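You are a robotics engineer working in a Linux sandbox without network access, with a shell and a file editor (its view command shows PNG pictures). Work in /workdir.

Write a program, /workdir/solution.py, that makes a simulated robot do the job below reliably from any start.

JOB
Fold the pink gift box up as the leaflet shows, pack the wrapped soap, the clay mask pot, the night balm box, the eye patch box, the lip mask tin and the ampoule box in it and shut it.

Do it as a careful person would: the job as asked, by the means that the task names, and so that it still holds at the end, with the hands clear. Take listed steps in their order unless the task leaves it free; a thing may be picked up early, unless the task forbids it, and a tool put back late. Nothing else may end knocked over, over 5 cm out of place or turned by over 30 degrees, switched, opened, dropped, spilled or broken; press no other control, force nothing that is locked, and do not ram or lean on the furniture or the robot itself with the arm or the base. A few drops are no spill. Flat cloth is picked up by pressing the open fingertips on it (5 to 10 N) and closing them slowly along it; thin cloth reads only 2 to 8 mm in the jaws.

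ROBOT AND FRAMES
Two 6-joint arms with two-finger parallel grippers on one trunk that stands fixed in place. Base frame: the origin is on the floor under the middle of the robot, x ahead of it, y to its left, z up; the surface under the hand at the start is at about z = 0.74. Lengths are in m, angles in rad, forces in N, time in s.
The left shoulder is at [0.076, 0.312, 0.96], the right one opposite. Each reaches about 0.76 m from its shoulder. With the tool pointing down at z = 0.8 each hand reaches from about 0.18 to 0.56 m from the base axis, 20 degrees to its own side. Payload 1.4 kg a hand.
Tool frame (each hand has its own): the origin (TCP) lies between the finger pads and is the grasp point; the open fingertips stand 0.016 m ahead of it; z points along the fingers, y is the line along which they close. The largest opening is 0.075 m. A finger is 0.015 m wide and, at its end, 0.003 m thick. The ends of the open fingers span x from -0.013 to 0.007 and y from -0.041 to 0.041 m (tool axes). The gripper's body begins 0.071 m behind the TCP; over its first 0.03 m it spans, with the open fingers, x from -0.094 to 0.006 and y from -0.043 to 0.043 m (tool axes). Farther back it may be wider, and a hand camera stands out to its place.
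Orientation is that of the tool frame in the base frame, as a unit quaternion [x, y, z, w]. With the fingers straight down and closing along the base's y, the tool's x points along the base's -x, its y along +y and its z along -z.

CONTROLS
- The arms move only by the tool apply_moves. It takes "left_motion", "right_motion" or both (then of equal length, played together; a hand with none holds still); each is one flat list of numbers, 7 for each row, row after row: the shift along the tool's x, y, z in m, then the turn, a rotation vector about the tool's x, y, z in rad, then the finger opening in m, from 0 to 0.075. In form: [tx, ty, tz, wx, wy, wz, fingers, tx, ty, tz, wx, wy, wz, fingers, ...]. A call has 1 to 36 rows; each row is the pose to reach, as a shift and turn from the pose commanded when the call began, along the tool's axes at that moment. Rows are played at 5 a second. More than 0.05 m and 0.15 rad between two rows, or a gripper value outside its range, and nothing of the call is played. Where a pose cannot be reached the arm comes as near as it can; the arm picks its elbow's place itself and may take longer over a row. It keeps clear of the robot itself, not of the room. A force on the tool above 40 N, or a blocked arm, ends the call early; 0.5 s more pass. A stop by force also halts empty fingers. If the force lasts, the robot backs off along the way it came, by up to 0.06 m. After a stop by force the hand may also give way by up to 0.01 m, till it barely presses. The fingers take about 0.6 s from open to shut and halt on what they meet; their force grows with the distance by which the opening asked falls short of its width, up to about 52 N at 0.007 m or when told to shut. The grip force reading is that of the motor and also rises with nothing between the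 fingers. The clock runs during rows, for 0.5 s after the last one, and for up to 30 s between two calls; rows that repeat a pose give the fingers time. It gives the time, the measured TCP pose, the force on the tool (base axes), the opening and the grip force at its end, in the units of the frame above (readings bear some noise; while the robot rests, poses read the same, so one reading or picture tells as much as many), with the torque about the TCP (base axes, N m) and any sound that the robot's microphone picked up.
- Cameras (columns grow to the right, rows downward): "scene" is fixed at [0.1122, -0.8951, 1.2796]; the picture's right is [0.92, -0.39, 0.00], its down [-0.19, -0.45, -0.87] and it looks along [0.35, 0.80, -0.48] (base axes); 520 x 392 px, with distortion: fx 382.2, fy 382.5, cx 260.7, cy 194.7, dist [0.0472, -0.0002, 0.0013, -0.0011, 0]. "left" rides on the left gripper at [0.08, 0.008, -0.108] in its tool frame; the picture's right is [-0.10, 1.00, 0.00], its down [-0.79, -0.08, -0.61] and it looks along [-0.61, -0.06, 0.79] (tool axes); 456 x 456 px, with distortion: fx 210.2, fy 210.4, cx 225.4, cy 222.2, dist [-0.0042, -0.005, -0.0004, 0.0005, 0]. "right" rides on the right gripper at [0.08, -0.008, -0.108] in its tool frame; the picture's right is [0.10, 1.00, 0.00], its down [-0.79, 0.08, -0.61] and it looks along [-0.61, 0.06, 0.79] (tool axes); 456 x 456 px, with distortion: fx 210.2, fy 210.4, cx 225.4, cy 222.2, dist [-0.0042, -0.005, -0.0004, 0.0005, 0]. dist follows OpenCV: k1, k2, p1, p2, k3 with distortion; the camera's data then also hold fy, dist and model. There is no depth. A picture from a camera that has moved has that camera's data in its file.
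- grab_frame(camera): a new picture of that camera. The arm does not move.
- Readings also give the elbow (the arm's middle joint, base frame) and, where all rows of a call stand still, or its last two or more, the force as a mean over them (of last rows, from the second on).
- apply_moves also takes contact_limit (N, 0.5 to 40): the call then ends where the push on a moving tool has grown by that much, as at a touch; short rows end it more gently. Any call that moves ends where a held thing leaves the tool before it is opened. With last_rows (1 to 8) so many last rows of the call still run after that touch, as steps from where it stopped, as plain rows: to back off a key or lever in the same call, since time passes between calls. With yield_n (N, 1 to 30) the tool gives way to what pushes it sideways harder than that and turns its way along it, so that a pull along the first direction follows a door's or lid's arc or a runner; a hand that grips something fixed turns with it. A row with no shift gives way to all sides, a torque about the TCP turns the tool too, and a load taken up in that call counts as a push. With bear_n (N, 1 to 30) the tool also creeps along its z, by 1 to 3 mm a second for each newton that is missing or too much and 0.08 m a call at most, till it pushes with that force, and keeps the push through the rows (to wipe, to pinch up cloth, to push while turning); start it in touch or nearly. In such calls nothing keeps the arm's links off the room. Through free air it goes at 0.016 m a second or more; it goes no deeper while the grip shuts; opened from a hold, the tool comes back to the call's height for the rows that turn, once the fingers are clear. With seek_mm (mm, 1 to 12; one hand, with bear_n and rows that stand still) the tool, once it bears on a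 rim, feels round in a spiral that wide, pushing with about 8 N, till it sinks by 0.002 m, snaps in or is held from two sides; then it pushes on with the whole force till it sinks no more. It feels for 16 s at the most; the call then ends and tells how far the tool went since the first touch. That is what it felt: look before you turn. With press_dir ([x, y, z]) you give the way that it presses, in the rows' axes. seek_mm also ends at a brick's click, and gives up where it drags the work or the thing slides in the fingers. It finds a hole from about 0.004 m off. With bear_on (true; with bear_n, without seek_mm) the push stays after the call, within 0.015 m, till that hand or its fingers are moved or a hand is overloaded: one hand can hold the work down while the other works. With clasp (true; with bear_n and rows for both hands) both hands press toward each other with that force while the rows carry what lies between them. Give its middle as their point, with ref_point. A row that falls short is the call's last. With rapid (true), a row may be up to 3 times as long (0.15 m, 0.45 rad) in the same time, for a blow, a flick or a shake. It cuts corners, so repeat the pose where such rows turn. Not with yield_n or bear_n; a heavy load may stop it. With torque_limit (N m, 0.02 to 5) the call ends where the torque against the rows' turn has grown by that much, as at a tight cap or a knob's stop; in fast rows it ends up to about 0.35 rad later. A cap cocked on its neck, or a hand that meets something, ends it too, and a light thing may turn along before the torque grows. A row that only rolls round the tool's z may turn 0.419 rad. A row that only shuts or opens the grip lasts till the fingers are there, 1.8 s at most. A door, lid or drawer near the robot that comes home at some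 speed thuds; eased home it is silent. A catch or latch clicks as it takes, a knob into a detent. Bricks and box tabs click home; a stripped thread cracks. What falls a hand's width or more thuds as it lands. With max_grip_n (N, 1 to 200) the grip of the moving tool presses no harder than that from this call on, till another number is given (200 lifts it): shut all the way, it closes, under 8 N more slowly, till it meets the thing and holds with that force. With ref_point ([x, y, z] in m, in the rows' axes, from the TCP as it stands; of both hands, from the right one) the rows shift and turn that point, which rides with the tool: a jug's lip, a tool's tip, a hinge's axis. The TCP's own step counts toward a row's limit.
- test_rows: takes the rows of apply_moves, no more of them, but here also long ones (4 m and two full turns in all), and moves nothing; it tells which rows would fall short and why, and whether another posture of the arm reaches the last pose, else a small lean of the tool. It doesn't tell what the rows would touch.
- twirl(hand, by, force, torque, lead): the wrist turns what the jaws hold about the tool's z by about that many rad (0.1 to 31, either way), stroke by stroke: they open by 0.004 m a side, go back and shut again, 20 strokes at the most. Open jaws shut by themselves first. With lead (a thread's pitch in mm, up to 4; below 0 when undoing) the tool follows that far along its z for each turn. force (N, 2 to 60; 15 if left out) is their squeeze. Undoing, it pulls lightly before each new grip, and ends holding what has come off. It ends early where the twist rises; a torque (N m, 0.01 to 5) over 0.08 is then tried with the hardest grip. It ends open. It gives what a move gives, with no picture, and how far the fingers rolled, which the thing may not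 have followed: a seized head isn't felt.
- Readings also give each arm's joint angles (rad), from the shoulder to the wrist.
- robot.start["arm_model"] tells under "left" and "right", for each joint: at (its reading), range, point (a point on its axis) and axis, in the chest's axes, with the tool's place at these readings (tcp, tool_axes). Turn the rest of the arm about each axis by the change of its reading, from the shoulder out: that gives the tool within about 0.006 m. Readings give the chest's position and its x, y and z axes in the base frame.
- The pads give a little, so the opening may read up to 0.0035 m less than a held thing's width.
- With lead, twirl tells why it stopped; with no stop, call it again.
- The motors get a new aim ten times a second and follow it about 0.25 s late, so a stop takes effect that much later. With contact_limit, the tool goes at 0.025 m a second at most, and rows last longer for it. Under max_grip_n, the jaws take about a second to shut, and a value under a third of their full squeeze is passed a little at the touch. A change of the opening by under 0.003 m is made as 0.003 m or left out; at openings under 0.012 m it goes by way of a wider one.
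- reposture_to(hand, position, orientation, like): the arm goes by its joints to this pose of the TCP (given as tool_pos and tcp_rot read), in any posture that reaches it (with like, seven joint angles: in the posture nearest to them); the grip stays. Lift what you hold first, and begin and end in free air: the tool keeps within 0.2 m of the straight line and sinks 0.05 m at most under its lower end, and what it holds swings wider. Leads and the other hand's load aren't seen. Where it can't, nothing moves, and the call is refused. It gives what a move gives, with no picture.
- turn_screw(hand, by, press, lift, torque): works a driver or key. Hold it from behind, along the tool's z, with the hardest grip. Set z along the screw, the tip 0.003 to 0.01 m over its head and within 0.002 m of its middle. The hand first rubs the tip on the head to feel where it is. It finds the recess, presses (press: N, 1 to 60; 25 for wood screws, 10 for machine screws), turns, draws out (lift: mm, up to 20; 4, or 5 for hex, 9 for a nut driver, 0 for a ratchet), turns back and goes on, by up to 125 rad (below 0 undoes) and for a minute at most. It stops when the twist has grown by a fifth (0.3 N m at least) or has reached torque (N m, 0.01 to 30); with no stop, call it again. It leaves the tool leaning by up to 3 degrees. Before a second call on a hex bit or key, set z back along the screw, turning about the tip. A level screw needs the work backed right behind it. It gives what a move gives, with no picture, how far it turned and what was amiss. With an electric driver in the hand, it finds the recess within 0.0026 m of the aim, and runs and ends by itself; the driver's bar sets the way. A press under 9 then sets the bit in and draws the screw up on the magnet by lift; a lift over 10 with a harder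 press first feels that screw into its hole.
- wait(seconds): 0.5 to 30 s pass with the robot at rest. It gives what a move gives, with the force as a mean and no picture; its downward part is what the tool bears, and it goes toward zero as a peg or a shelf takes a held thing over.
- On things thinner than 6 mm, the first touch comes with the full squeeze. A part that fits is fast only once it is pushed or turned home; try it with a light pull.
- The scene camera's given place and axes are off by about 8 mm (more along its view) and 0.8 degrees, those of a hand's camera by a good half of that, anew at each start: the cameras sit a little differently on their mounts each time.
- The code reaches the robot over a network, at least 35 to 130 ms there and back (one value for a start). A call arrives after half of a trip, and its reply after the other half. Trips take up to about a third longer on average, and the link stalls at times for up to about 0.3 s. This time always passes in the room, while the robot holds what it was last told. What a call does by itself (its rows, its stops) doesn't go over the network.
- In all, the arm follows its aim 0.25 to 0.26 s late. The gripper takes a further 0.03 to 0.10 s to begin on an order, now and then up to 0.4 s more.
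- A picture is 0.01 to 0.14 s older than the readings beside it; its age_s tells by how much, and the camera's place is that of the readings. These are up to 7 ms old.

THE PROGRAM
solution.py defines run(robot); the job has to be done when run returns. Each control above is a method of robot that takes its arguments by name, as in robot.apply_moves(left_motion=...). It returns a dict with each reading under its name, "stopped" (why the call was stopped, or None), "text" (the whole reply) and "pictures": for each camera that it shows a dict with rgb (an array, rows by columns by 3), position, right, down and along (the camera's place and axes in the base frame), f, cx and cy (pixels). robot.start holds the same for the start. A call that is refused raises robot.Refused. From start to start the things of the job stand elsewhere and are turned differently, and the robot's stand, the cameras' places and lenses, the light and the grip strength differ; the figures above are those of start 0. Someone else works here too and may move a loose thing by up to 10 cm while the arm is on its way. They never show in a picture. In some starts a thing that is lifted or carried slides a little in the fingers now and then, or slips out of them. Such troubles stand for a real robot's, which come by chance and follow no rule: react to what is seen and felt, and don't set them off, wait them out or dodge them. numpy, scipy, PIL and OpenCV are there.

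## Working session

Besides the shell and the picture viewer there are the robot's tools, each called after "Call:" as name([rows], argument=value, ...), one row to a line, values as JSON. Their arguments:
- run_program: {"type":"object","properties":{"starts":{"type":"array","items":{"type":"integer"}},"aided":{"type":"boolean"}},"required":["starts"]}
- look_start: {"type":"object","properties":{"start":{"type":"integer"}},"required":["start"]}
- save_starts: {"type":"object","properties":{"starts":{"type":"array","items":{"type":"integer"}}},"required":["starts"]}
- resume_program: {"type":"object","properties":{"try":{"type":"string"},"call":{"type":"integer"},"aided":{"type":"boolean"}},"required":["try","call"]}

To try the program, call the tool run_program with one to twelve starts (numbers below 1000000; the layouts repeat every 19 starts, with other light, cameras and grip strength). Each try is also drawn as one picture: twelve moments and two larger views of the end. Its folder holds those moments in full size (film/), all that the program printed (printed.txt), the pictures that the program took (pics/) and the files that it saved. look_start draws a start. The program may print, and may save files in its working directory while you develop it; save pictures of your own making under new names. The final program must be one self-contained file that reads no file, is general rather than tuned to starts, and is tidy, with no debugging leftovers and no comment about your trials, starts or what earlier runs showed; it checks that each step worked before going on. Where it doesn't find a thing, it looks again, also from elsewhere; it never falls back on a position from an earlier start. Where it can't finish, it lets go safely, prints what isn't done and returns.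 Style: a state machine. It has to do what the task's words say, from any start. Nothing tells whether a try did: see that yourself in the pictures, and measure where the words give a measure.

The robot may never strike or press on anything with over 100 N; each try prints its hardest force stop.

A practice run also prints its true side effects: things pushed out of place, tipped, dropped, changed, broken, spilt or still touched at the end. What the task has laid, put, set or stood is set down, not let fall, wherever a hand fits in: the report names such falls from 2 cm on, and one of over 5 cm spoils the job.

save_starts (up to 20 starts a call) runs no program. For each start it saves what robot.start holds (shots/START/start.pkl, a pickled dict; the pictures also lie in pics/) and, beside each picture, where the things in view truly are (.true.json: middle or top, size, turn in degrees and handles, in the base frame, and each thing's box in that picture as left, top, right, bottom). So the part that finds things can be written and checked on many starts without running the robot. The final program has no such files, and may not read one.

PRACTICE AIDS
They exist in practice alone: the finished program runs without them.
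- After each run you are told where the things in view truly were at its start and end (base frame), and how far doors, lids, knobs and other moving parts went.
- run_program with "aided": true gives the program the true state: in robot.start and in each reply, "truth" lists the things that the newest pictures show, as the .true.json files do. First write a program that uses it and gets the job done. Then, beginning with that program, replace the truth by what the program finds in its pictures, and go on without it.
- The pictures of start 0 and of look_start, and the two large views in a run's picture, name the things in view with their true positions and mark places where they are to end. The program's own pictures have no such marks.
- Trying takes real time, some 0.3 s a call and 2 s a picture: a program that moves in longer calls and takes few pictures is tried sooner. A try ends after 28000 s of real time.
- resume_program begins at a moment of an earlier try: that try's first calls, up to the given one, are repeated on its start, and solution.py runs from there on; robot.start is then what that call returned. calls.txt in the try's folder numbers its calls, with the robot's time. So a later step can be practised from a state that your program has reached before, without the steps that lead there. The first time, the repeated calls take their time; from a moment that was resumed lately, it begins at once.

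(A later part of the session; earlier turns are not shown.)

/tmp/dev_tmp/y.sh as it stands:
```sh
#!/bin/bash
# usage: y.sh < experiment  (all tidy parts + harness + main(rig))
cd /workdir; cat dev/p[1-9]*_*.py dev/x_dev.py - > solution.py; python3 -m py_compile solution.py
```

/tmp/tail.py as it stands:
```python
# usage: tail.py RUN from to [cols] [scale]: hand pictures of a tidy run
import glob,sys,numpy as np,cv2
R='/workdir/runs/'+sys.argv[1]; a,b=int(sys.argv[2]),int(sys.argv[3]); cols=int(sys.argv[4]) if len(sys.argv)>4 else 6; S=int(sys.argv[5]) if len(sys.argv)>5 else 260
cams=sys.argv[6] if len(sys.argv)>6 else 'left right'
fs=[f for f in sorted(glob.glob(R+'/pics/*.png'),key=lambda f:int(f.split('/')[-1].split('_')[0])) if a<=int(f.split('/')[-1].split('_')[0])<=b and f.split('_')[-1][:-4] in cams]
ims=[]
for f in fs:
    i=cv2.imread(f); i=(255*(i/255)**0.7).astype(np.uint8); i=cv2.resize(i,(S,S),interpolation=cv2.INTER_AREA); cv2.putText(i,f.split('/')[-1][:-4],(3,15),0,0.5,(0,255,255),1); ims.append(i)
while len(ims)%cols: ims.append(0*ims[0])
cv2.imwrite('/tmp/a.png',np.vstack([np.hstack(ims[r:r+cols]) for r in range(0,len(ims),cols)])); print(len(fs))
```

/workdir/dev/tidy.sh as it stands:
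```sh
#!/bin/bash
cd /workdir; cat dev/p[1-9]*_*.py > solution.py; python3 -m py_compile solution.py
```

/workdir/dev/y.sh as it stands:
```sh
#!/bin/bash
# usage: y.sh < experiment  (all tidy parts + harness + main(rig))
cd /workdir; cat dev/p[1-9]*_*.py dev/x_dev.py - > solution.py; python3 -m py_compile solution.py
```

View /tmp/a.png

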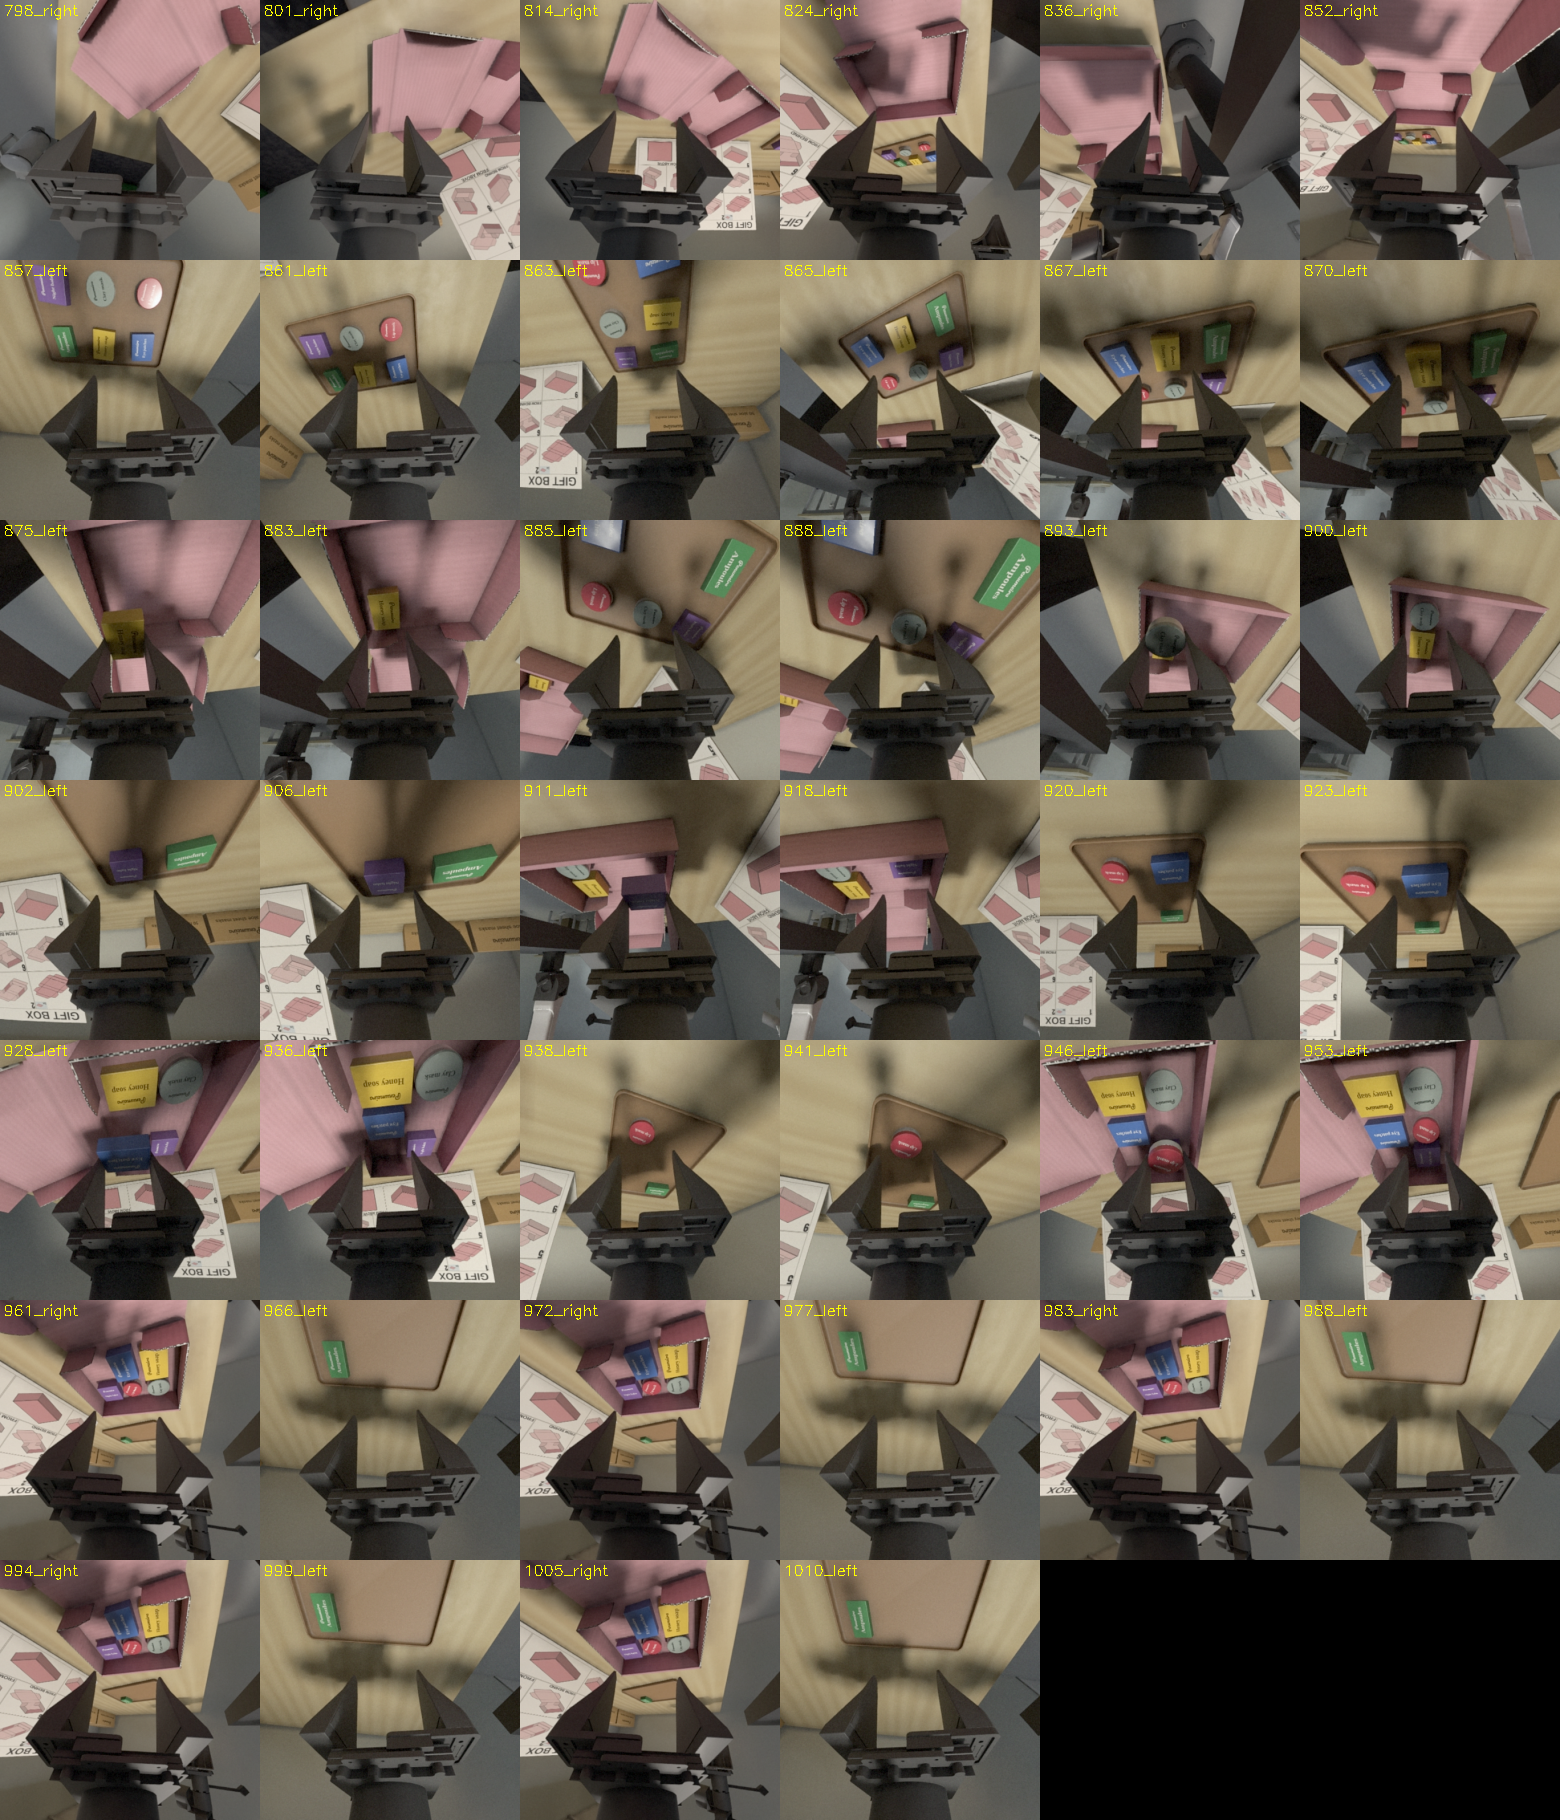

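```bash
cd /workdir; echo "MAXFAIL=3" | dev/y.sh; tail -3 solution.py; cat /tmp/pe.py; cat dev/shut.py | head -40
```

```text
    return _fetch(P,item,grip,put)
Packer.fetch=_logged_fetch
MAXFAIL=3
exec(open('/workdir/dev/lib.py').read())
import re
rows=[]
for d in sorted(glob.glob('/workdir/runs/%s_start*'%sys.argv[1])):
    run=d.split('/')[-1]; L=load(run); f=None; o=[]; stops=0
    for l in open(d+'/log.txt'):
        if re.match(r'#(\d+) (STOP|SHORT)',l): stops+=1
        m=re.match(r'#(\d+) FETCH (.*) (left|right) \((\d+), (\d+)\) w\d+ seat (-?\d+) (-?\d+) (-?\d+)',l)
        if ' FETCH ' in l: f=m
        m=re.match(r'#(\d+) SEE deliver (\w+) (\w+) .*true uvz \[ *(-?\d+) +(-?\d+) +(-?\d+)\] yaw (\d+)',l)
        if m and f and 'state' in L[int(m[1])]:
            job=Unpick(L[int(m[1])]['state']); it=[i for i in job.packer.items if i.name==f[2]][0]
            t=np.array([int(m[4]),int(m[5])]); p=np.array([int(f[6]),int(f[7])]); e=it.seat[:2,3]*1000 if it.seat is not None else np.array([999,999])
            o.append('%s%s%s %d,%d/%.0f,%.0f%s%s'%(m[2],f[3][0],f[4],*(t-p),*(e-t),'' if m[3]=='True' else '?','' if int(m[6])<15 else ' z'+m[6])); rows.append([*(t-p),*(e-t),m[3]=='True',int(f[4]),f[3]=='left'])
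    print(run[4:],stops,' | '.join(o))
r=np.array(rows); print('true-plan',r[:,:2].mean(0),r[:,:2].std(0),'est-true',r[r[:,4]>0,2:4].mean(0),r[r[:,4]>0,2:4].std(0))
import sys,glob,re,math
# per Shut: box v shift, back, lid, flap at the stages of close
for d in sorted(glob.glob('/workdir/runs/'+sys.argv[1]+'*')):
    o=[];y0=None
    for l in open(d+'/log.txt'):
        w=l.split()
        if len(w)<2: continue
        if w[1]=='TURN':
            if o: print(d.split('_')[-1],' '.join(o)); o=[]
            y0=None; shut=w[2]=='shut'; st={}
        if not shut: continue
        m=re.search(r'\[(-?\d+) (-?\d+) -?\d+ y(-?\d+) t',l)
        for k,v in re.findall(r' (back|lid|flap)=(-?\d+)',l): st[k]=v
        if w[1]=='STROKE' and not any('(' in x for x in o): o.append(w[0]+''.join(w[-2:]))
        if w[1]=='GLANCE':
            e=re.search(r'err \[(.*?)\]',l)[1].split(); o.append('G%s[%s l%s f%s]'%('' if w[3]=='True' else '!',e[1],re.search(r' lid (\S+)',l)[1] if ' lid ' in l else '',re.search(r' flap (\S+)',l)[1]))
        if w[1]=='PRINT': o.append('<'+l.split(': ',1)[-1].strip()[:40]+'>')
        if m and y0 is None: y0=int(m[2])
        if m and w[1].startswith('close') and (w[2]=='l' or len(sys.argv)>2): o.append('%d:%s,%s,%s'%(int(m[2])-y0,st.get('back'),st.get('lid'),st.get('flap')))
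        if w[1]=='LOOK' and o and any('G' in x for x in o): o.append('=> '+' '.join(re.findall(r' (?:back|lid) (\S+)',l))); print(d.split('_')[-1],' '.join(o)); o=[]
    if o: print(d.split('_')[-1],' '.join(o))
```

Call:
run_program(starts=[78,80,82], aided=true)

```text
start 78: the program ran to its end; ended at 1479 s after 963 calls; force stops 0; side effects: none; picture: runs/087_start78/film.png
truly, at the start (base frame, m): pink gift box middle [0.385, -0.135, 0.741], turned 151.0 degrees; wrapped soap middle [0.51, 0.266, 0.755], turned -89.0 degrees; pink gift box inside top [0.384, -0.136, 0.742], turned 151.0 degrees; clay mask pot middle [0.519, 0.176, 0.755], turned -72.0 degrees; night balm box middle [0.598, 0.184, 0.755], turned -90.0 degrees; eye patch box middle [0.43, 0.258, 0.754], turned -80.0 degrees; lip mask tin middle [0.439, 0.169, 0.753], turned -93.0 degrees; ampoule box middle [0.59, 0.274, 0.753], turned -81.0 degrees; pink gift box right side middle [0.278, -0.076, 0.741], turned to 0.0 degrees (shut 90.0, open 0.0); pink gift box right back ear middle [0.23, -0.164, 0.741], turned to 0.0 degrees (shut 90.0, open 0.0); pink gift box right front ear middle [0.327, 0.013, 0.741], turned to -0.0 degrees (shut 90.0, open 0.0); pink gift box back wall middle [0.336, -0.223, 0.741], turned to -0.0 degrees (shut 90.0, open 0.0); pink gift box front wall middle [0.433, -0.046, 0.741], turned to -0.0 degrees (shut 90.0, open 0.0); pink gift box right lid wing middle [0.189, -0.257, 0.741], turned to 0.0 degrees (shut 90.0, open 0.0); pink gift box wall top middle [0.447, -0.021, 0.741], turned to -0.0 degrees (shut 90.0, open 0.0); pink gift box inner wall middle [0.46, 0.003, 0.741], turned to -0.0 degrees (shut 90.0, open 0.0)
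truly, at the end (base frame, m): pink gift box middle [0.352, -0.018, 0.741], turned -167.0 degrees; pink gift box back wall middle [0.37, -0.091, 0.767], turned to 87.8 degrees (shut 90.0, open 0.0); goods tray middle [0.514, 0.221, 0.747], turned -84.0 degrees; pink gift box wall top middle [0.336, 0.053, 0.793], turned to 86.2 degrees (shut 90.0, open 0.0); pink gift box front wall middle [0.335, 0.055, 0.767], turned to 89.5 degrees (shut 90.0, open 0.0); pink gift box right lid wing middle [0.263, -0.042, 0.77], turned to 89.4 degrees (shut 90.0, open 0.0); pink gift box inner wall middle [0.336, 0.05, 0.768], turned to 93.0 degrees (shut 90.0, open 0.0); pink gift box right side middle [0.26, -0.04, 0.767], turned to 91.4 degrees (shut 90.0, open 0.0); pink gift box lid flap middle [0.337, 0.047, 0.765], turned to 85.3 degrees (shut 90.0, open 0.0); pink gift box lid middle [0.354, -0.023, 0.79], turned to 94.6 degrees (shut 90.0, open 0.0)
truly, parts that move: pink gift box right side turns from 90 (shut) to 0 (open) degrees: 0 at the start, 0 to 156.2 on the way, 91.4 at the end; pink gift box right back ear turns from 90 (shut) to 0 (open) degrees: 0 at the start, -37.1 to 172 on the way, 89.6 at the end; pink gift box right front ear turns from 90 (shut) to 0 (open) degrees: -0 at the start, -36.8 to 143 on the way, 89.6 at the end; pink gift box back wall turns from 90 (shut) to 0 (open) degrees: -0 at the start, -1.2 to 90.5 on the way, 87.8 at the end; pink gift box front wall turns from 90 (shut) to 0 (open) degrees: -0 at the start, -1.3 to 91.7 on the way, 89.5 at the end; pink gift box right lid wing turns from 90 (shut) to 0 (open) degrees: 0 at the start, 0 to 155.7 on the way, 89.4 at the end; pink gift box wall top turns from 90 (shut) to 0 (open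) degrees: -0 at the start, -0.2 to 87.9 on the way, 86.2 at the end; pink gift box inner wall turns from 90 (shut) to 0 (open) degrees: -0 at the start, -0 to 156.1 on the way, 93 at the end

start 80: the program ran to its end; ended at 1665 s after 1002 calls; force stops 1, the hardest at 40 N; side effects: none; picture: runs/087_start80/film.png
truly, at the start (base frame, m): pink gift box middle [0.374, -0.272, 0.741], turned 165.0 degrees; wrapped soap middle [0.525, 0.121, 0.755], turned -101.0 degrees; pink gift box inside top [0.374, -0.273, 0.742], turned 165.0 degrees; clay mask pot middle [0.515, 0.032, 0.755], turned -84.0 degrees; night balm box middle [0.595, 0.023, 0.755], turned -102.0 degrees; eye patch box middle [0.445, 0.13, 0.754], turned -92.0 degrees; lip mask tin middle [0.436, 0.04, 0.753], turned -105.0 degrees; ampoule box middle [0.604, 0.112, 0.753], turned -93.0 degrees; pink gift box right front ear middle [0.284, -0.142, 0.741], turned to -0.0 degrees (shut 90.0, open 0.0); pink gift box right side middle [0.257, -0.239, 0.741], turned to -0.0 degrees (shut 90.0, open 0.0); pink gift box front wall middle [0.401, -0.175, 0.741], turned to -0.0 degrees (shut 90.0, open 0.0); pink gift box wall top middle [0.409, -0.147, 0.741], turned to -0.0 degrees (shut 90.0, open 0.0); pink gift box inner wall middle [0.416, -0.12, 0.741], turned to -0.0 degrees (shut 90.0, open 0.0); pink gift box right back ear middle [0.231, -0.336, 0.741], turned to 0.0 degrees (shut 90.0, open 0.0); pink gift box back wall middle [0.348, -0.369, 0.741], turned to -0.0 degrees (shut 90.0, open 0.0); pink gift box left front ear middle [0.519, -0.206, 0.741], turned to -0.0 degrees (shut 90.0, open 0.0)
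truly, at the end (base frame, m): pink gift box middle [0.37, -0.095, 0.741], turned 175.0 degrees; pink gift box right back ear middle [0.295, -0.16, 0.767], turned to 89.5 degrees (shut 90.0, open 0.0); pink gift box back wall middle [0.363, -0.17, 0.767], turned to 88.4 degrees (shut 90.0, open 0.0); pink gift box lid middle [0.369, -0.1, 0.79], turned to 93.8 degrees (shut 90.0, open 0.0); pink gift box right lid wing middle [0.28, -0.088, 0.77], turned to 95.4 degrees (shut 90.0, open 0.0); pink gift box right side middle [0.274, -0.086, 0.767], turned to 89.5 degrees (shut 90.0, open 0.0); pink gift box left side middle [0.465, -0.104, 0.767], turned to 91.5 degrees (shut 90.0, open 0.0); pink gift box wall top middle [0.377, -0.023, 0.793], turned to 86.3 degrees (shut 90.0, open 0.0); pink gift box lid flap middle [0.376, -0.029, 0.766], turned to 86.2 degrees (shut 90.0, open 0.0); pink gift box inner wall middle [0.377, -0.026, 0.768], turned to 92.9 degrees (shut 90.0, open 0.0); pink gift box front wall middle [0.377, -0.02, 0.767], turned to 89.5 degrees (shut 90.0, open 0.0); goods tray middle [0.52, 0.076, 0.747], turned -96.0 degrees
truly, parts that move: pink gift box right front ear turns from 90 (shut) to 0 (open) degrees: -0 at the start, -43 to 144.4 on the way, 89.6 at the end; pink gift box right side turns from 90 (shut) to 0 (open) degrees: -0 at the start, -0 to 157.7 on the way, 89.5 at the end; pink gift box front wall turns from 90 (shut) to 0 (open) degrees: -0 at the start, -1.3 to 90.8 on the way, 89.5 at the end; pink gift box wall top turns from 90 (shut) to 0 (open) degrees: -0 at the start, -2 to 88 on the way, 86.3 at the end; pink gift box inner wall turns from 90 (shut) to 0 (open) degrees: -0 at the start, -0.2 to 156.5 on the way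, 92.9 at the end; pink gift box right back ear turns from 90 (shut) to 0 (open) degrees: 0 at the start, -43.4 to 172 on the way, 89.5 at the end; pink gift box back wall turns from 90 (shut) to 0 (open) degrees: -0 at the start, -0.7 to 90.5 on the way, 88.4 at the end; pink gift box left front ear turns from 90 (shut) to 0 (open) degrees: -0 at the start, -19.4 to 145.5 on the way, 89.6 at the end

start 82: the program ran to its end; ended at 193 s after 142 calls; force stops 0; side effects: none; picture: runs/087_start82/film.png
truly, at the start (base frame, m): pink gift box middle [0.356, -0.243, 0.741], turned -179.0 degrees; wrapped soap middle [0.463, 0.184, 0.755], turned -93.0 degrees; pink gift box inside top [0.356, -0.244, 0.742], turned -179.0 degrees; clay mask pot middle [0.465, 0.095, 0.755], turned -76.0 degrees; night balm box middle [0.545, 0.097, 0.755], turned -94.0 degrees; eye patch box middle [0.383, 0.182, 0.754], turned -84.0 degrees; lip mask tin middle [0.385, 0.092, 0.753], turned -97.0 degrees; ampoule box middle [0.543, 0.187, 0.753], turned -85.0 degrees; pink gift box inner wall middle [0.355, -0.086, 0.741], turned to -0.0 degrees (shut 90.0, open 0.0); pink gift box right front ear middle [0.233, -0.143, 0.741], turned to -0.0 degrees (shut 90.0, open 0.0); pink gift box wall top middle [0.355, -0.114, 0.741], turned to -0.0 degrees (shut 90.0, open 0.0); pink gift box front wall middle [0.355, -0.142, 0.741], turned to -0.0 degrees (shut 90.0, open 0.0); pink gift box right side middle [0.234, -0.244, 0.741], turned to 0.0 degrees (shut 90.0, open 0.0); pink gift box left front ear middle [0.477, -0.14, 0.741], turned to -0.0 degrees (shut 90.0, open 0.0); pink gift box left side middle [0.478, -0.242, 0.741], turned to 0.0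 degrees (shut 90.0, open 0.0); goods tray middle [0.464, 0.14, 0.747], turned -88.0 degrees
truly, at the end (base frame, m): pink gift box middle [0.357, -0.392, 0.741], turned -178.0 degrees; wrapped soap middle [0.463, 0.184, 0.755], turned -93.0 degrees; pink gift box inside top [0.357, -0.393, 0.742], turned -178.0 degrees; clay mask pot middle [0.465, 0.095, 0.755], turned -76.0 degrees; night balm box middle [0.545, 0.097, 0.755], turned -94.0 degrees; eye patch box middle [0.383, 0.182, 0.754], turned -84.0 degrees; lip mask tin middle [0.385, 0.092, 0.753], turned -97.0 degrees; ampoule box middle [0.543, 0.187, 0.753], turned -85.0 degrees; pink gift box right side middle [0.261, -0.396, 0.767], turned to 88.7 degrees (shut 90.0, open 0.0); pink gift box right front ear middle [0.247, -0.296, 0.767], turned to -18.0 degrees (shut 90.0, open 0.0); pink gift box right back ear middle [0.256, -0.495, 0.767], turned to -18.7 degrees (shut 90.0, open 0.0); pink gift box front wall middle [0.353, -0.291, 0.741], turned to -0.0 degrees (shut 90.0, open 0.0); pink gift box wall top middle [0.352, -0.263, 0.741], turned to 0.3 degrees (shut 90.0, open 0.0); pink gift box back wall middle [0.361, -0.492, 0.741], turned to 0.0 degrees (shut 90.0, open 0.0); pink gift box inner wall middle [0.35, -0.235, 0.741], turned to 0.4 degrees (shut 90.0, open 0.0); pink gift box left side middle [0.478, -0.387, 0.747], turned to 13.0 degrees (shut 90.0, open 0.0)
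truly, parts that move: pink gift box inner wall turns from 90 (shut) to 0 (open) degrees: -0 at the start, -0 to 0.4 on the way, 0.4 at the end; pink gift box right front ear turns from 90 (shut) to 0 (open) degrees: -0 at the start, -40.1 to 0.1 on the way, -18 at the end; pink gift box wall top turns from 90 (shut) to 0 (open) degrees: -0 at the start, -0.1 to 0.3 on the way, 0.3 at the end; pink gift box front wall turns from 90 (shut) to 0 (open) degrees: -0 at the start, -0.1 to 0.3 on the way, -0 at the end; pink gift box right side turns from 90 (shut) to 0 (open) degrees: 0 at the start, 0 to 157.2 on the way, 88.7 at the end; pink gift box left front ear turns from 90 (shut) to 0 (open) degrees: -0 at the start, -0.3 to 0.1 on the way, -0.3 at the end; pink gift box left side turns from 90 (shut) to 0 (open) degrees: 0 at the start, 0 to 13.2 on the way, 13 at the end; pink gift box back wall turns from 90 (shut) to 0 (open) degrees: -0 at the start, -0 to 0.3 on the way, 0 at the end
```

```bash
cd /workdir; dev/tidy.sh; cp bak_081/solution_tidy.py solution.py; for k in 78 80 82; do echo == $k; grep -E "PRINT|STOP|CRASH|END|NOROOM|SHORT|FIN" runs/087_start$k/log.txt | cut -c1-200; done; grep -E "TURN|SLIDE|STROKE|LOOK|GLANCE|PRINT|NOROOM" runs/087_start82/log.txt | cut -c1-170 | tail -32
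```

```text
== 78
#963 PRINT The box is packed and shut.
#963 FIN t=1479 [352 -18 0 y13 t0] near=91 front=90 top=86 inner=93 back=88 lid=95 flap=85 nw=89
== 80
#325 STOP stopped in row 6 (right hand): the force on the tool passed its limit at 40 N (the readings are from after the
#325 PRINT fold the front wall over: the right hand was stopped: stopped in row 6 (right hand): the force on the tool passed its limit at 40 N (the readings are from after the stop); the commanded pos
#452 STOP stopped in row 3 (left hand): the held thing left the tool; the commanded pose is now the measured one
#1002 PRINT The box is packed and shut.
#1002 FIN t=1664 [370 -95 0 y-5 t0] near=90 far=92 front=90 top=86 inner=93 back=88 lid=94 flap=86 nw=95
== 82
#126 PRINT raise the sides: the box is out of reach
#133 PRINT raise the sides: the box is out of reach
#139 PRINT raise the sides: the box is out of reach
#142 END Enough('troubles')
#142 FIN t=192 [357 -392 0 y2 t0] near=89 far=13 nfe=-18 nbe=-19
#40 TURN sides 1 t=46
#43 LOOK good True 0.78 at 0.403 -0.394 4 err [-0.8 -2.1 -0.6] near 5/5 0.4s
#43 STROKE Claw ['near'] (1, 8, 40, 1.15)
#46 GLANCE good True 0.77 at 0.402 -0.395 4 err [-1.9 -2.9 -0.5] near 5/5 0.1s
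#46 STROKE Claw ['near'] (1, 8, 40, 1.15)
#57 TURN sides 2 t=64
#60 LOOK good True 0.61 at 0.408 -0.394 4 err [-1.9 -2.1 -1. ] near 22/24 0.5s
#60 LOOK good True 0.61 at 0.408 -0.394 4 err [-1.7 -2.1 -1. ] near 22/24 0.5s
#60 STROKE Scoop ['near'] (1, 15, 0)
#72 GLANCE good True 0.58 at 0.412 -0.402 4 err [-1.2 -2.6 -0.4] near 23/24 0.2s
#72 STROKE Scoop ['near'] (1, 15, 0)
#83 TURN sides 3 t=102
#88 LOOK good True 0.68 at 0.413 -0.400 4 err [-0.1 -1.3 -0.2] near 91/89 nfe -19/-18 nbe -19/-18 0.9s
#88 SLIDE by -60 0 0 haul
#97 LOOK good True 0.69 at 0.357 -0.398 4 err [-0.4 -0.3 -0.4] near 91/89 nfe -19/-18 nbe -19/-18 0.4s
#97 STROKE Claw ['far'] (1, 8, 40, 1.15)
#100 GLANCE good True 0.74 at 0.358 -0.398 3 err [ 0.4 -0.4 -0.5] near 91/89? nfe -19/-18? nbe -19/-18? 0.2s
#100 STROKE Claw ['far'] (1, 8, 40, 1.15)
#114 TURN sides 4 t=152
#117 LOOK good True 0.81 at 0.376 -0.398 2 err [-1.4 -2.3 -0.9] near 90/88 far 14/13 nfe -19/-18 nbe -18/-18? 0.4s
#117 SLIDE by -60 0 0 haul
#126 LOOK good True 0.71 at 0.357 -0.395 2 err [ 0.1 -0.7 -0.3] near 91/89 far 13/13 nfe -19/-18 nbe -19/-19 0.2s
#126 SLIDE by -30 45 0 haul
#126 PRINT raise the sides: the box is out of reach
#130 TURN sides 5 t=179
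#133 LOOK good True 0.80 at 0.358 -0.396 2 err [ 0.5 -1.8 -0.3] near 87/89 far 12/13 nfe -16/-18 nbe -18/-19 0.2s
#133 SLIDE by -30 45 0 haul
#133 PRINT raise the sides: the box is out of reach
#136 TURN sides 6 t=186
#139 LOOK good True 0.80 at 0.358 -0.395 2 err [ 0.5 -1.5 -0.3] near 87/89 far 12/13 nfe -15/-18 nbe -18/-19 0.2s
#139 SLIDE by -30 45 0 haul
#139 PRINT raise the sides: the box is out of reach
```

```bash
cd /workdir; for k in 78 80; do echo == $k; grep -E "SEE|FETCH" runs/087_start$k/log.txt | cut -c1-190; done
```

```text
== 78
#757 SEE search wra True | wra -0,4,-2 | cla -2,2 | nig -3,2,-2 | eye -3,7,-1 | amp -2,2,-0 || wra true uvz [174 353  15] yaw 76 tilt 0
#761 SEE search lip True | wra -2,-1,4 | cla -4,1 | eye -2,4,-1 | lip -2,2 || lip true uvz [ 80 278  13] yaw 72 tilt 0
#761 FETCH wrapped soap left (0, 0) w42 spot 0.32 0.14 0.0
#763 SEE take wra True | wra -1,5,-1 | cla -3,4 | nig -3,3,0 | eye -3,6,2 | amp -3,4,-2 || wra true uvz [174 353  15] yaw 76 tilt 0
#766 SEE take wra True | wra -1,6,-1 | cla -3,5 | nig -3,5,-1 | eye -3,7,2 | amp -3,6,-2 || wra true uvz [174 353  15] yaw 76 tilt 0
#776 SEE deliver wra True | wra -1,4,-3 | eye 1,3,0 || wra true uvz [-44 279  11] yaw 146 tilt 0
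#776 FETCH wrapped soap right (0, 0) w42 seat -55 -30 0 3.3
#780 SEE take wra True | wra 0,7,1 || wra true uvz [-44 279  11] yaw 146 tilt 0
#784 SEE take wra True | wra 1,7,1 || wra true uvz [-44 279  11] yaw 146 tilt 0
#795 SEE deliver wra True | wra 1,6,2 | lip 56,-174 || wra true uvz [-54 -28  13] yaw 89 tilt 0
#795 FETCH clay mask pot left (10, 0) w46 seat -55 30 0 3.9
#797 SEE take cla True | cla 0,4 | lip 1,4 | amp 1,4,1 || cla true uvz [159 264  15] yaw 93 tilt 0
#800 SEE take cla True | cla -1,2 | lip 1,2 | amp 2,2,-2 || cla true uvz [159 264  15] yaw 93 tilt 0
#815 SEE deliver cla True | wra 14,-7,-88 | cla 2,-2 || cla true uvz [-53  32  13] yaw 47 tilt 0
#827 FETCH night balm box left (20, 0) w46 seat 53 30 0 2.0
#829 SEE take nig True | nig 2,4,-1 | amp 2,4,0 || nig true uvz [256 248  15] yaw 76 tilt 0
#833 SEE take nig True | nig 2,5,-1 | amp 3,6,-1 || nig true uvz [204 295  15] yaw 76 tilt 0
#834 FETCH night balm box left (20, 0) w46 seat 53 30 0 3.6
#836 SEE take nig True | nig 1,1,-1 | eye -1,3,0 | lip -1,2 | amp 2,1,-0 || nig true uvz [204 295  15] yaw 76 tilt 0
#839 SEE take nig True | nig 1,-0,1 | eye -2,1,-1 | amp 0,-2,-1 || nig true uvz [204 295  15] yaw 76 tilt 0
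#852 SEE deliver nig True | wra 0,-4,0 | cla 1,-2 | nig 6,-7,0 || nig true uvz [55 34 13] yaw 89 tilt 0
#863 FETCH eye patch box left (10, 0) w44 seat 52 -34 0 1.1
#865 SEE take eye True | eye 1,1,-1 | lip -2,1 | amp 0,-1,-1 || eye true uvz [142 258  14] yaw 86 tilt 0
#868 SEE take eye True | eye 0,1,0 | lip -3,0 | amp -1,1,-5 || eye true uvz [142 258  14] yaw 86 tilt 0
#880 SEE deliver eye True | wra -1,-0,1 | cla 0,1 | nig 3,0,0 | eye 4,-1,1 || eye true uvz [ 54 -27  12] yaw 90 tilt 0
#880 FETCH lip mask tin left (0, 0) w42 seat -1 30 0 0.0
#882 SEE take lip True | lip 1,2 | amp 2,2,-2 || lip true uvz [129 170  13] yaw 73 tilt 0
#885 SEE take lip True | lip 1,4 || lip true uvz [129 170  13] yaw 73 tilt 0
#898 SEE deliver lip True | wra -1,3,-0 | cla -2,3 | nig 0,2,1 | lip 1,3 || lip true uvz [ 1 30 11] yaw 131 tilt 0
#898 FETCH ampoule box left (20, 90) w60 seat -3 -30 0 5.3
#900 SEE take amp True | amp 1,5,-0 || amp true uvz [301 235  13] yaw 85 tilt 0
#904 SEE take amp True | amp 0,7,-0 || amp true uvz [301 235  13] yaw 85 tilt 0
#916 SEE deliver amp True | wra 3,3,-2 | cla 1,4 | nig 4,6,2 | eye 1,3,4 | lip 3,3 | amp 2,2,2 || amp true uvz [ -3 -29  11] yaw 90 tilt 0
== 80
#801 SEE search wra True | wra -4,3,-0 | cla -6,2 | nig -7,2,-1 | eye -3,2,-2 | lip -4,3 | amp -5,1,-0 || wra true uvz [122 289  15] yaw 86 tilt 0
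#801 FETCH wrapped soap left (20, 0) w42 seat -55 -30 0 3.3
#803 SEE take wra True | wra -1,4,-0 | cla -4,1 | nig -5,1,-1 | eye -3,8,0 | amp -2,3,-2 || wra true uvz [122 289  15] yaw 86 tilt 0
#807 SEE take wra True | wra 0,6,-2 | cla -2,4 | eye -2,10,0 | amp -1,6,-2 || wra true uvz [122 289  15] yaw 86 tilt 0
#819 SEE deliver wra True | wra -1,-6,1 | lip -142,-283 || wra true uvz [-53 -30  13] yaw 90 tilt 0
#819 FETCH clay mask pot left (0, 0) w46 seat -55 30 0 1.0
#821 SEE take cla True | cla -3,-1 | nig -3,-2,0 | eye -2,0,-1 || cla true uvz [123 199  15] yaw 103 tilt 0
#824 SEE take cla False | nig -2,-2,-2 | eye -4,1,-1 || cla true uvz [123 199  15] yaw 103 tilt 0
#835 SEE deliver cla True | wra 1,-2,-0 | cla -1,-1 | lip 2,2 || cla true uvz [-57  31  13] yaw 64 tilt 0
#835 FETCH night balm box left (30, 0) w46 seat 53 30 0 6.0
#837 SEE take nig True | nig 5,-1,0 | amp 7,0,0 || nig true uvz [204 200  15] yaw 85 tilt 0
#841 SEE take nig True | nig 7,0,0 | amp 11,4,-1 || nig true uvz [204 200  15] yaw 85 tilt 0
#853 SEE deliver nig False | wra -8,-8,-1 || nig true uvz [52 29 13] yaw 0 tilt 0
#864 FETCH eye patch box left (20, 0) w44 seat 52 -32 0 3.0
#866 SEE take eye True | eye -2,-6,-1 | lip -4,-0 | amp -3,-3,0 || eye true uvz [107 253  14] yaw 94 tilt 0
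#868 SEE take eye True | eye -3,-7,-1 | lip -5,-1 | amp -4,2,-6 || eye true uvz [107 253  14] yaw 94 tilt 0
#882 SEE deliver eye True | wra -7,-12,1 | cla -3,-1 | nig -1,-4,-0 | eye -2,-11,-0 | lip -78,-249 || eye true uvz [ 53 -26  12] yaw 90 tilt 0
#882 FETCH lip mask tin right (10, 0) w42 seat -1 30 0 1.5
#886 SEE take lip False | wra -1,4,-1 | eye -2,2,-0 || lip true uvz [108 162  13] yaw 81 tilt 0
#889 SEE take lip False | eye -1,-0,-0 || lip true uvz [108 162  13] yaw 81 tilt 0
#896 SEE search lip False | eye -2,3,-0 || lip true uvz [108 162  13] yaw 81 tilt 0
#898 SEE search lip True | lip -3,1 | amp -1,-1,-1 || lip true uvz [108 162  13] yaw 81 tilt 0
#898 FETCH lip mask tin left (0, 0) w42 seat -1 30 0 0.4
#900 SEE take lip True | lip -2,2 || lip true uvz [108 162  13] yaw 81 tilt 0
#903 SEE take lip True | lip -1,2 || lip true uvz [108 162  13] yaw 81 tilt 0
#916 SEE deliver lip True | nig -6,-2,1 | eye -7,-1,-1 | lip -4,2 || lip true uvz [-1 29 11] yaw 16 tilt 0
#927 FETCH ampoule box left (20, 90) w60 seat -3 -30 0 3.3
#929 SEE take amp True | amp 6,2,-1 || amp true uvz [212 243  13] yaw 93 tilt 0
#933 SEE take amp True | amp 9,-0,-2 || amp true uvz [212 243  13] yaw 93 tilt 0
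#946 SEE deliver amp True | wra 0,0,0 | cla -1,1 | amp -0,-1,-9 || amp true uvz [  0 -29  11] yaw 91 tilt 0
```

```bash
cd /workdir; ls runs/086_start82/pics/*.png | sed 's#.*/##;s/.png//' | sort -n | awk -F_ '$1>960' | tr '\n' ' '; sed -n '/^class Tap/,$p' dev/p8_wall.py
```

```text
963_left 973_left 974_scene 976_left 979_left 984_left 985_scene 990_left 992_left 995_left 1000_left 1001_scene 1007_left 1009_left 1012_left 1017_left 1018_scene 1024_left 1026_right 1027_scene 1035_right 1036_scene 1044_right 1045_scene 1049_right 1050_scene 1071_right 1072_scene 1076_right 1077_scene 1081_right 1082_scene 1092_right 1093_scene 1095_right 1096_scene 1101_right 1102_scene 1113_right 1114_scene 1118_right 1119_scene 1143_right 1144_scene 1146_right 1147_scene 1156_right 1157_scene 1159_right 1160_scene 1168_right 1169_scene 1177_right 1178_scene 1181_right 1182_scene 1206_right 1207_scene 1211_right 1212_scene 1219_right 1220_scene 1223_right 1224_scene 1231_right 1232_scene 1243_right 1244_scene 1248_right 1249_scene 1271_right 1272_scene 1276_right 1277_scene 1286_right 1287_scene 1289_right 1290_scene 1298_right 1299_scene 1302_right 1303_scene 1310_right 1311_scene 1321_right 1322_scene 1325_right 1326_scene 1350_right 1351_scene 1363_right 1364_scene 1366_right 1367_scene 1373_right 1374_scene 1377_right 1378_scene class Tap(Stroke):
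    """The shut fingers push a wing inwards, so that it passes inside the side."""

    def __init__(self, box, name, aside, pitch):
        sign = PANELS[name].out[0]
        self.spot = carry(box.frames()[name], WING_CORNER * [sign, 1, 1])
        self.inward = -sign * box.frame()[:3, 0]
        self.axes = box.frame()[:3, :3] @ upright(90 + 90 * sign + aside, pitch)
        self.expect(name, 80, 105)

    def poses(self):
        return [tool_at(self.spot + depth * self.inward + height * UP, self.axes)
                for depth, height in ((-0.025, 0.075), (-0.025, 0.0), (0.016, 0.0))]

    def hover(self):
        return self.poses()[0], 0.0

    def play(self, arm):
        over, beside, within = self.poses()
        arm.move(beside, step=0.02, hold=1)
        arm.settle(0.003)
        arm.move(within, beside, step=0.006)
        arm.move(over)


def tap_wing(rig, name):
    return perform(rig, lambda box, *kind: Tap(box, name, *kind),
                   {(aside, pitch): 0.02 * abs(aside) + 0.1 * abs(pitch)
                    for aside in (0, 45, -45, 90, -90) for pitch in (0, 15, -15, -30)
                    if not touches(Tap(rig.model, name, aside, pitch).poses(), 0.0,
                                   rig.model.rims(name, "lid"), 0.003)}, arms=[rig.right])


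class Nudge:
    """The shut fingers lean over the front wall. They back the box, and then push the flap in."""

    def __init__(self, box, side, pitch):
        self.crease, self.side, self.pitch = Crease(box, "front"), side, pitch

    def at(self, v, z, slant=60):
        return tool_at(self.crease.point + (v - 0.0745) * self.crease.out + z * UP,
                       self.crease.grip(slant, self.side, self.pitch),
                       [0.0015, self.side * PAD, TIP[2]])

    def on(self, gape, fold, clear=0.0):
        """For the angle by which the lid is still open, and that of the flap."""
        v, z, _ = (0.142 * heading(gape) + 0.029 * heading(gape - fold)
                   + clear * heading(gape - fold + 90) + [-0.0765, 0.052, 0.0])
        return self.at(v, z)

    def poses(self):
        return [self.at(0.078, 0.032, 46), self.at(0.115, 0.04, 46), self.at(0.125, 0.14),
                self.on(30, 45, 0.045), self.at(0.054, 0.068)]


class Shut(Stroke):
    """The shut fingers get behind the lid's end and stand it up. Then they go down to its hinge and
    astride it: one backs the back wall, and the other lowers the lid while the other hand pushes
    the flap in."""
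    LEAN, GAPE = 38, 30
    watched = (0.0, -0.03)
    outcomes = [choices(5.0, back=(0, 90), lid=(0, 95)), choices(5.0, flap=(10, 95))]

    def __init__(self, box, side, pitch):
        self.crease, self.side, self.pitch = Crease(box, "back"), side, pitch
        back, lid = raised(box, "back"), raised(box, "lid")
        self.stay = 30.0 * (back + lid > 70)
        self.stages = [(min(back + 0.87 * (slant - back - lid), 90), slant,
                        np.interp(slant, [60, 100], [0.012, 0.025]))
                       for slant in np.arange(back + lid, 108, 4) if back + lid < 90]
        back, slant, _ = self.stages[-1] if self.stages else (back, back + lid, None)
        lid, depth = slant - back, np.interp(back, [70, 88], [0.118, 0.097])
        self.stages += [(angle, angle + lid, depth) for angle in np.linspace(back, 90, 6)]
        self.stages += [(90, slant, 0.097) for slant in np.linspace(90 + lid, 178 - self.GAPE, 6)]

    def held(self, point, width):
        """With the front fingertip at a point."""
        return tool_at(point, self.crease.grip(90 - self.LEAN, self.side, self.pitch),
                       [0.0015, self.side * width / 2, TIP[2]]), width

    def behind(self, back, slant, depth, clear=0.0):
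        """For the angles of the back wall and of the lid over the table, that far from its end."""
        edge, along = self.crease.at(0.052, back), max(slant, 90 - self.LEAN)
        point = (edge + 0.142 * self.crease.way(slant) - depth * self.crease.way(along)
                 + (PAD + clear) * self.crease.way(along - 90))
        return self.held(point, np.clip(1.6 * (point[2] - TABLE - 0.015), 0, OPEN) * (depth > 0.05))

    def astride(self, gape, width=0.058):
        """For the angle by which the lid is still open."""
        return self.held(self.crease.point - 0.047 * self.crease.out
                         + (0.0528 + 0.047 * math.tan(math.radians(gape))) * UP, width)

    def hover(self):
        T, width = self.behind(*self.stages[0], 0.022)
        return shifted(T, -0.07 * T[:3, 2]), width

    def poses(self):
        rows = [self.hover(), self.behind(*self.stages[0], 0.022),
                *(self.behind(*stage) for stage in self.stages[:-11:3]),
                *(self.astride(gape) for gape in (55, self.GAPE, -10))]
        return [T for T, _ in rows]

    def play(self, arm, aid):
        rig, other = arm.rig, arm.other
        backing, low, high, over, _ = Nudge(rig.box, *aid.kind).poses()
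        rig.join(other, high, 0.0)
        other.move(low, shifted(backing, -0.012 * self.crease.out), step=0.02, hold=1)
        other.settle(0.002)
        other.move(backing, step=0.006)
        arm.move(self.behind(*self.stages[0], 0.022), step=0.025, hold=1)
        arm.settle(0.003)
        arm.move(*[self.behind(*stage) for stage in self.stages], step=0.015)
        arm.move(self.astride(self.GAPE), step=0.005, hold=1)
        if arm.get("force")[2] > 8:
            self.give_up(arm)
        other.move(low, high, over, step=0.025, hold=1)
        rig.estimate.assume("back", math.radians(89), 0.03)
        rig.estimate.assume("lid", math.radians(90 - self.GAPE), 0.1)
        lag = 0.0                       # by how much the lid stands higher than is asked for
        for _ in range(3):
            rig.estimate.loosen(0.05, "flap")
            with contextlib.suppress(Trouble):
                rig.glance(other, [choices(2.0, lid=(42, 78))])
            gape = 180 - raised(rig.box, "back") - raised(rig.box, "lid")
            before, self.crease = self.crease, Crease(rig.box, "back")
            if abs(gape - self.GAPE) < 3.5 and math.dist(self.crease.point, before.point) < 0.005:
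                break
            if abs(gape - self.GAPE) > 14:
                self.give_up(arm)
            lag = np.clip(lag + 0.7 * (gape - self.GAPE), -9, 9)
            arm.move(self.astride(self.GAPE - lag), step=0.005, hold=1)
            gape = self.GAPE + 0.3 * (gape - self.GAPE)
        self.close(arm, Nudge(rig.box, *aid.kind), gape, lag)

    def release(self, arm, *gapes):
        """Leave the lid, which stands up again unless it is shut."""
        arm.move(*[self.astride(gape, 0.07) for gape in gapes], step=0.015)
        arm.rig.estimate.assume("back", math.radians(80), 0.2)
        arm.rig.estimate.assume("lid", math.radians(45), 0.5)

    def give_up(self, arm):
        self.release(arm, 55, 65)
        raise Trouble("the lid doesn't come down")

    def close(self, arm, nudge, gape, lag):
        other, fold = arm.other, raised(arm.rig.box, "flap")
        more = 0.002 * np.clip(arm.rig.tries["Shut", "back", "lid"] - 2, 0, 2)  # deeper at a retry
        other.move(nudge.on(gape, fold, 0.02), hold=1)
        other.settle()
        other.move(*[nudge.on(gape, angle) for angle in np.linspace(fold + 7, 110, 5)],
                   step=0.008, hold=1)
        other.settle()
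        for gape, v, z in ((24, 0.053, 0.079), (18, 0.054, 0.068), (13, 0.058, 0.06)):
            arm.move(self.astride(gape - lag))
            other.move(nudge.at(v - more, z), step=0.008, hold=1)
            other.settle(0.002)
        arm.move(self.astride(6 - lag), hold=1)
        other.move(nudge.at(0.09, 0.075), nudge.at(0.12, 0.1), step=0.015)
        free = arm.get("force")[2]
        for gape in range(0, -21, -5):
            arm.move(self.astride(gape - lag), step=0.004, hold=1)
            if arm.get("force")[2] > max(free, 3) + 6:
                break
        self.release(arm, 0, 55)


def shut_lid(rig):
    kinds = {(side, pitch): 0.1 * abs(pitch) for side in (1, -1) for pitch in (0, -15, -28)}
    nudges = [Way(rig.left, Nudge(rig.model, side, pitch).poses(), 0.1 * abs(pitch),
                  kind=(side, pitch), beside=slice(-2, None))
              for side in (1, -1) for pitch in (0, 15, -15, 28, -28)]
    return perform(rig, Shut, kinds, aids=nudges, arms=[rig.right])
```

```bash
cd /workdir; python3 /tmp/tail.py 086_start82 1024 1380 7 224 "right"; cp /tmp/a.png /tmp/b.png; cat > /tmp/sc.py <<'EOF'
import glob,sys,numpy as np,cv2
R='/workdir/runs/'+sys.argv[1]; ns=eval(sys.argv[2]); x0,y0,x1,y1=eval(sys.argv[3]); cols=int(sys.argv[4]); k=float(sys.argv[5])
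ims=[]
for n in ns:
    i=cv2.imread(f'{R}/pics/{n:03d}_scene.png')[y0:y1,x0:x1]; i=(255*(i/255)**0.7).astype(np.uint8); i=cv2.resize(i,None,fx=k,fy=k,interpolation=cv2.INTER_CUBIC); cv2.putText(i,str(n),(3,15),0,0.5,(0,255,255),1); ims.append(i)
while len(ims)%cols: ims.append(0*ims[0])
cv2.imwrite('/tmp/a.png',np.vstack([np.hstack(ims[r:r+cols]) for r in range(0,len(ims),cols)]))
EOF
sed -n '1020,1350p' runs/086_start82/calls.txt | grep -v grab | awk '{printf "%s:%s ", $1,$2}' | cut -c1-600
```

```text
40
1020:1544.6 1021:1552.4 1022:1554.5 1023:1556.0 1024:1557.7 1025:1558.9 1026:1560.0 1027:1560.1 1028:1561.0 1029:1563.0 1030:1563.0 1031:1564.0 1032:1564.7 1033:1567.3 1034:1571.9 1037:1576.0 1038:1581.4 1039:1582.4 1042:1586.5 1043:1592.0 1044:1593.0 1047:1600.7 1048:1602.3 1049:1603.2 1050:1607.1 1051:1609.4 1052:1610.4 1053:1611.5 1054:1612.5 1055:1614.5 1058:1617.9 1061:1619.7 1062:1623.0 1063:1624.0 1064:1625.9 1067:1627.3 1068:1631.6 1069:1632.8 1070:1634.3 1071:1635.3 1072:1639.1 1073:1641.3 1074:1642.4 1075:1643.4 1076:1645.5 1079:1647.0 1080:1649.9 1081:1651.0 1084:1654.3 1085:1656.7 
```

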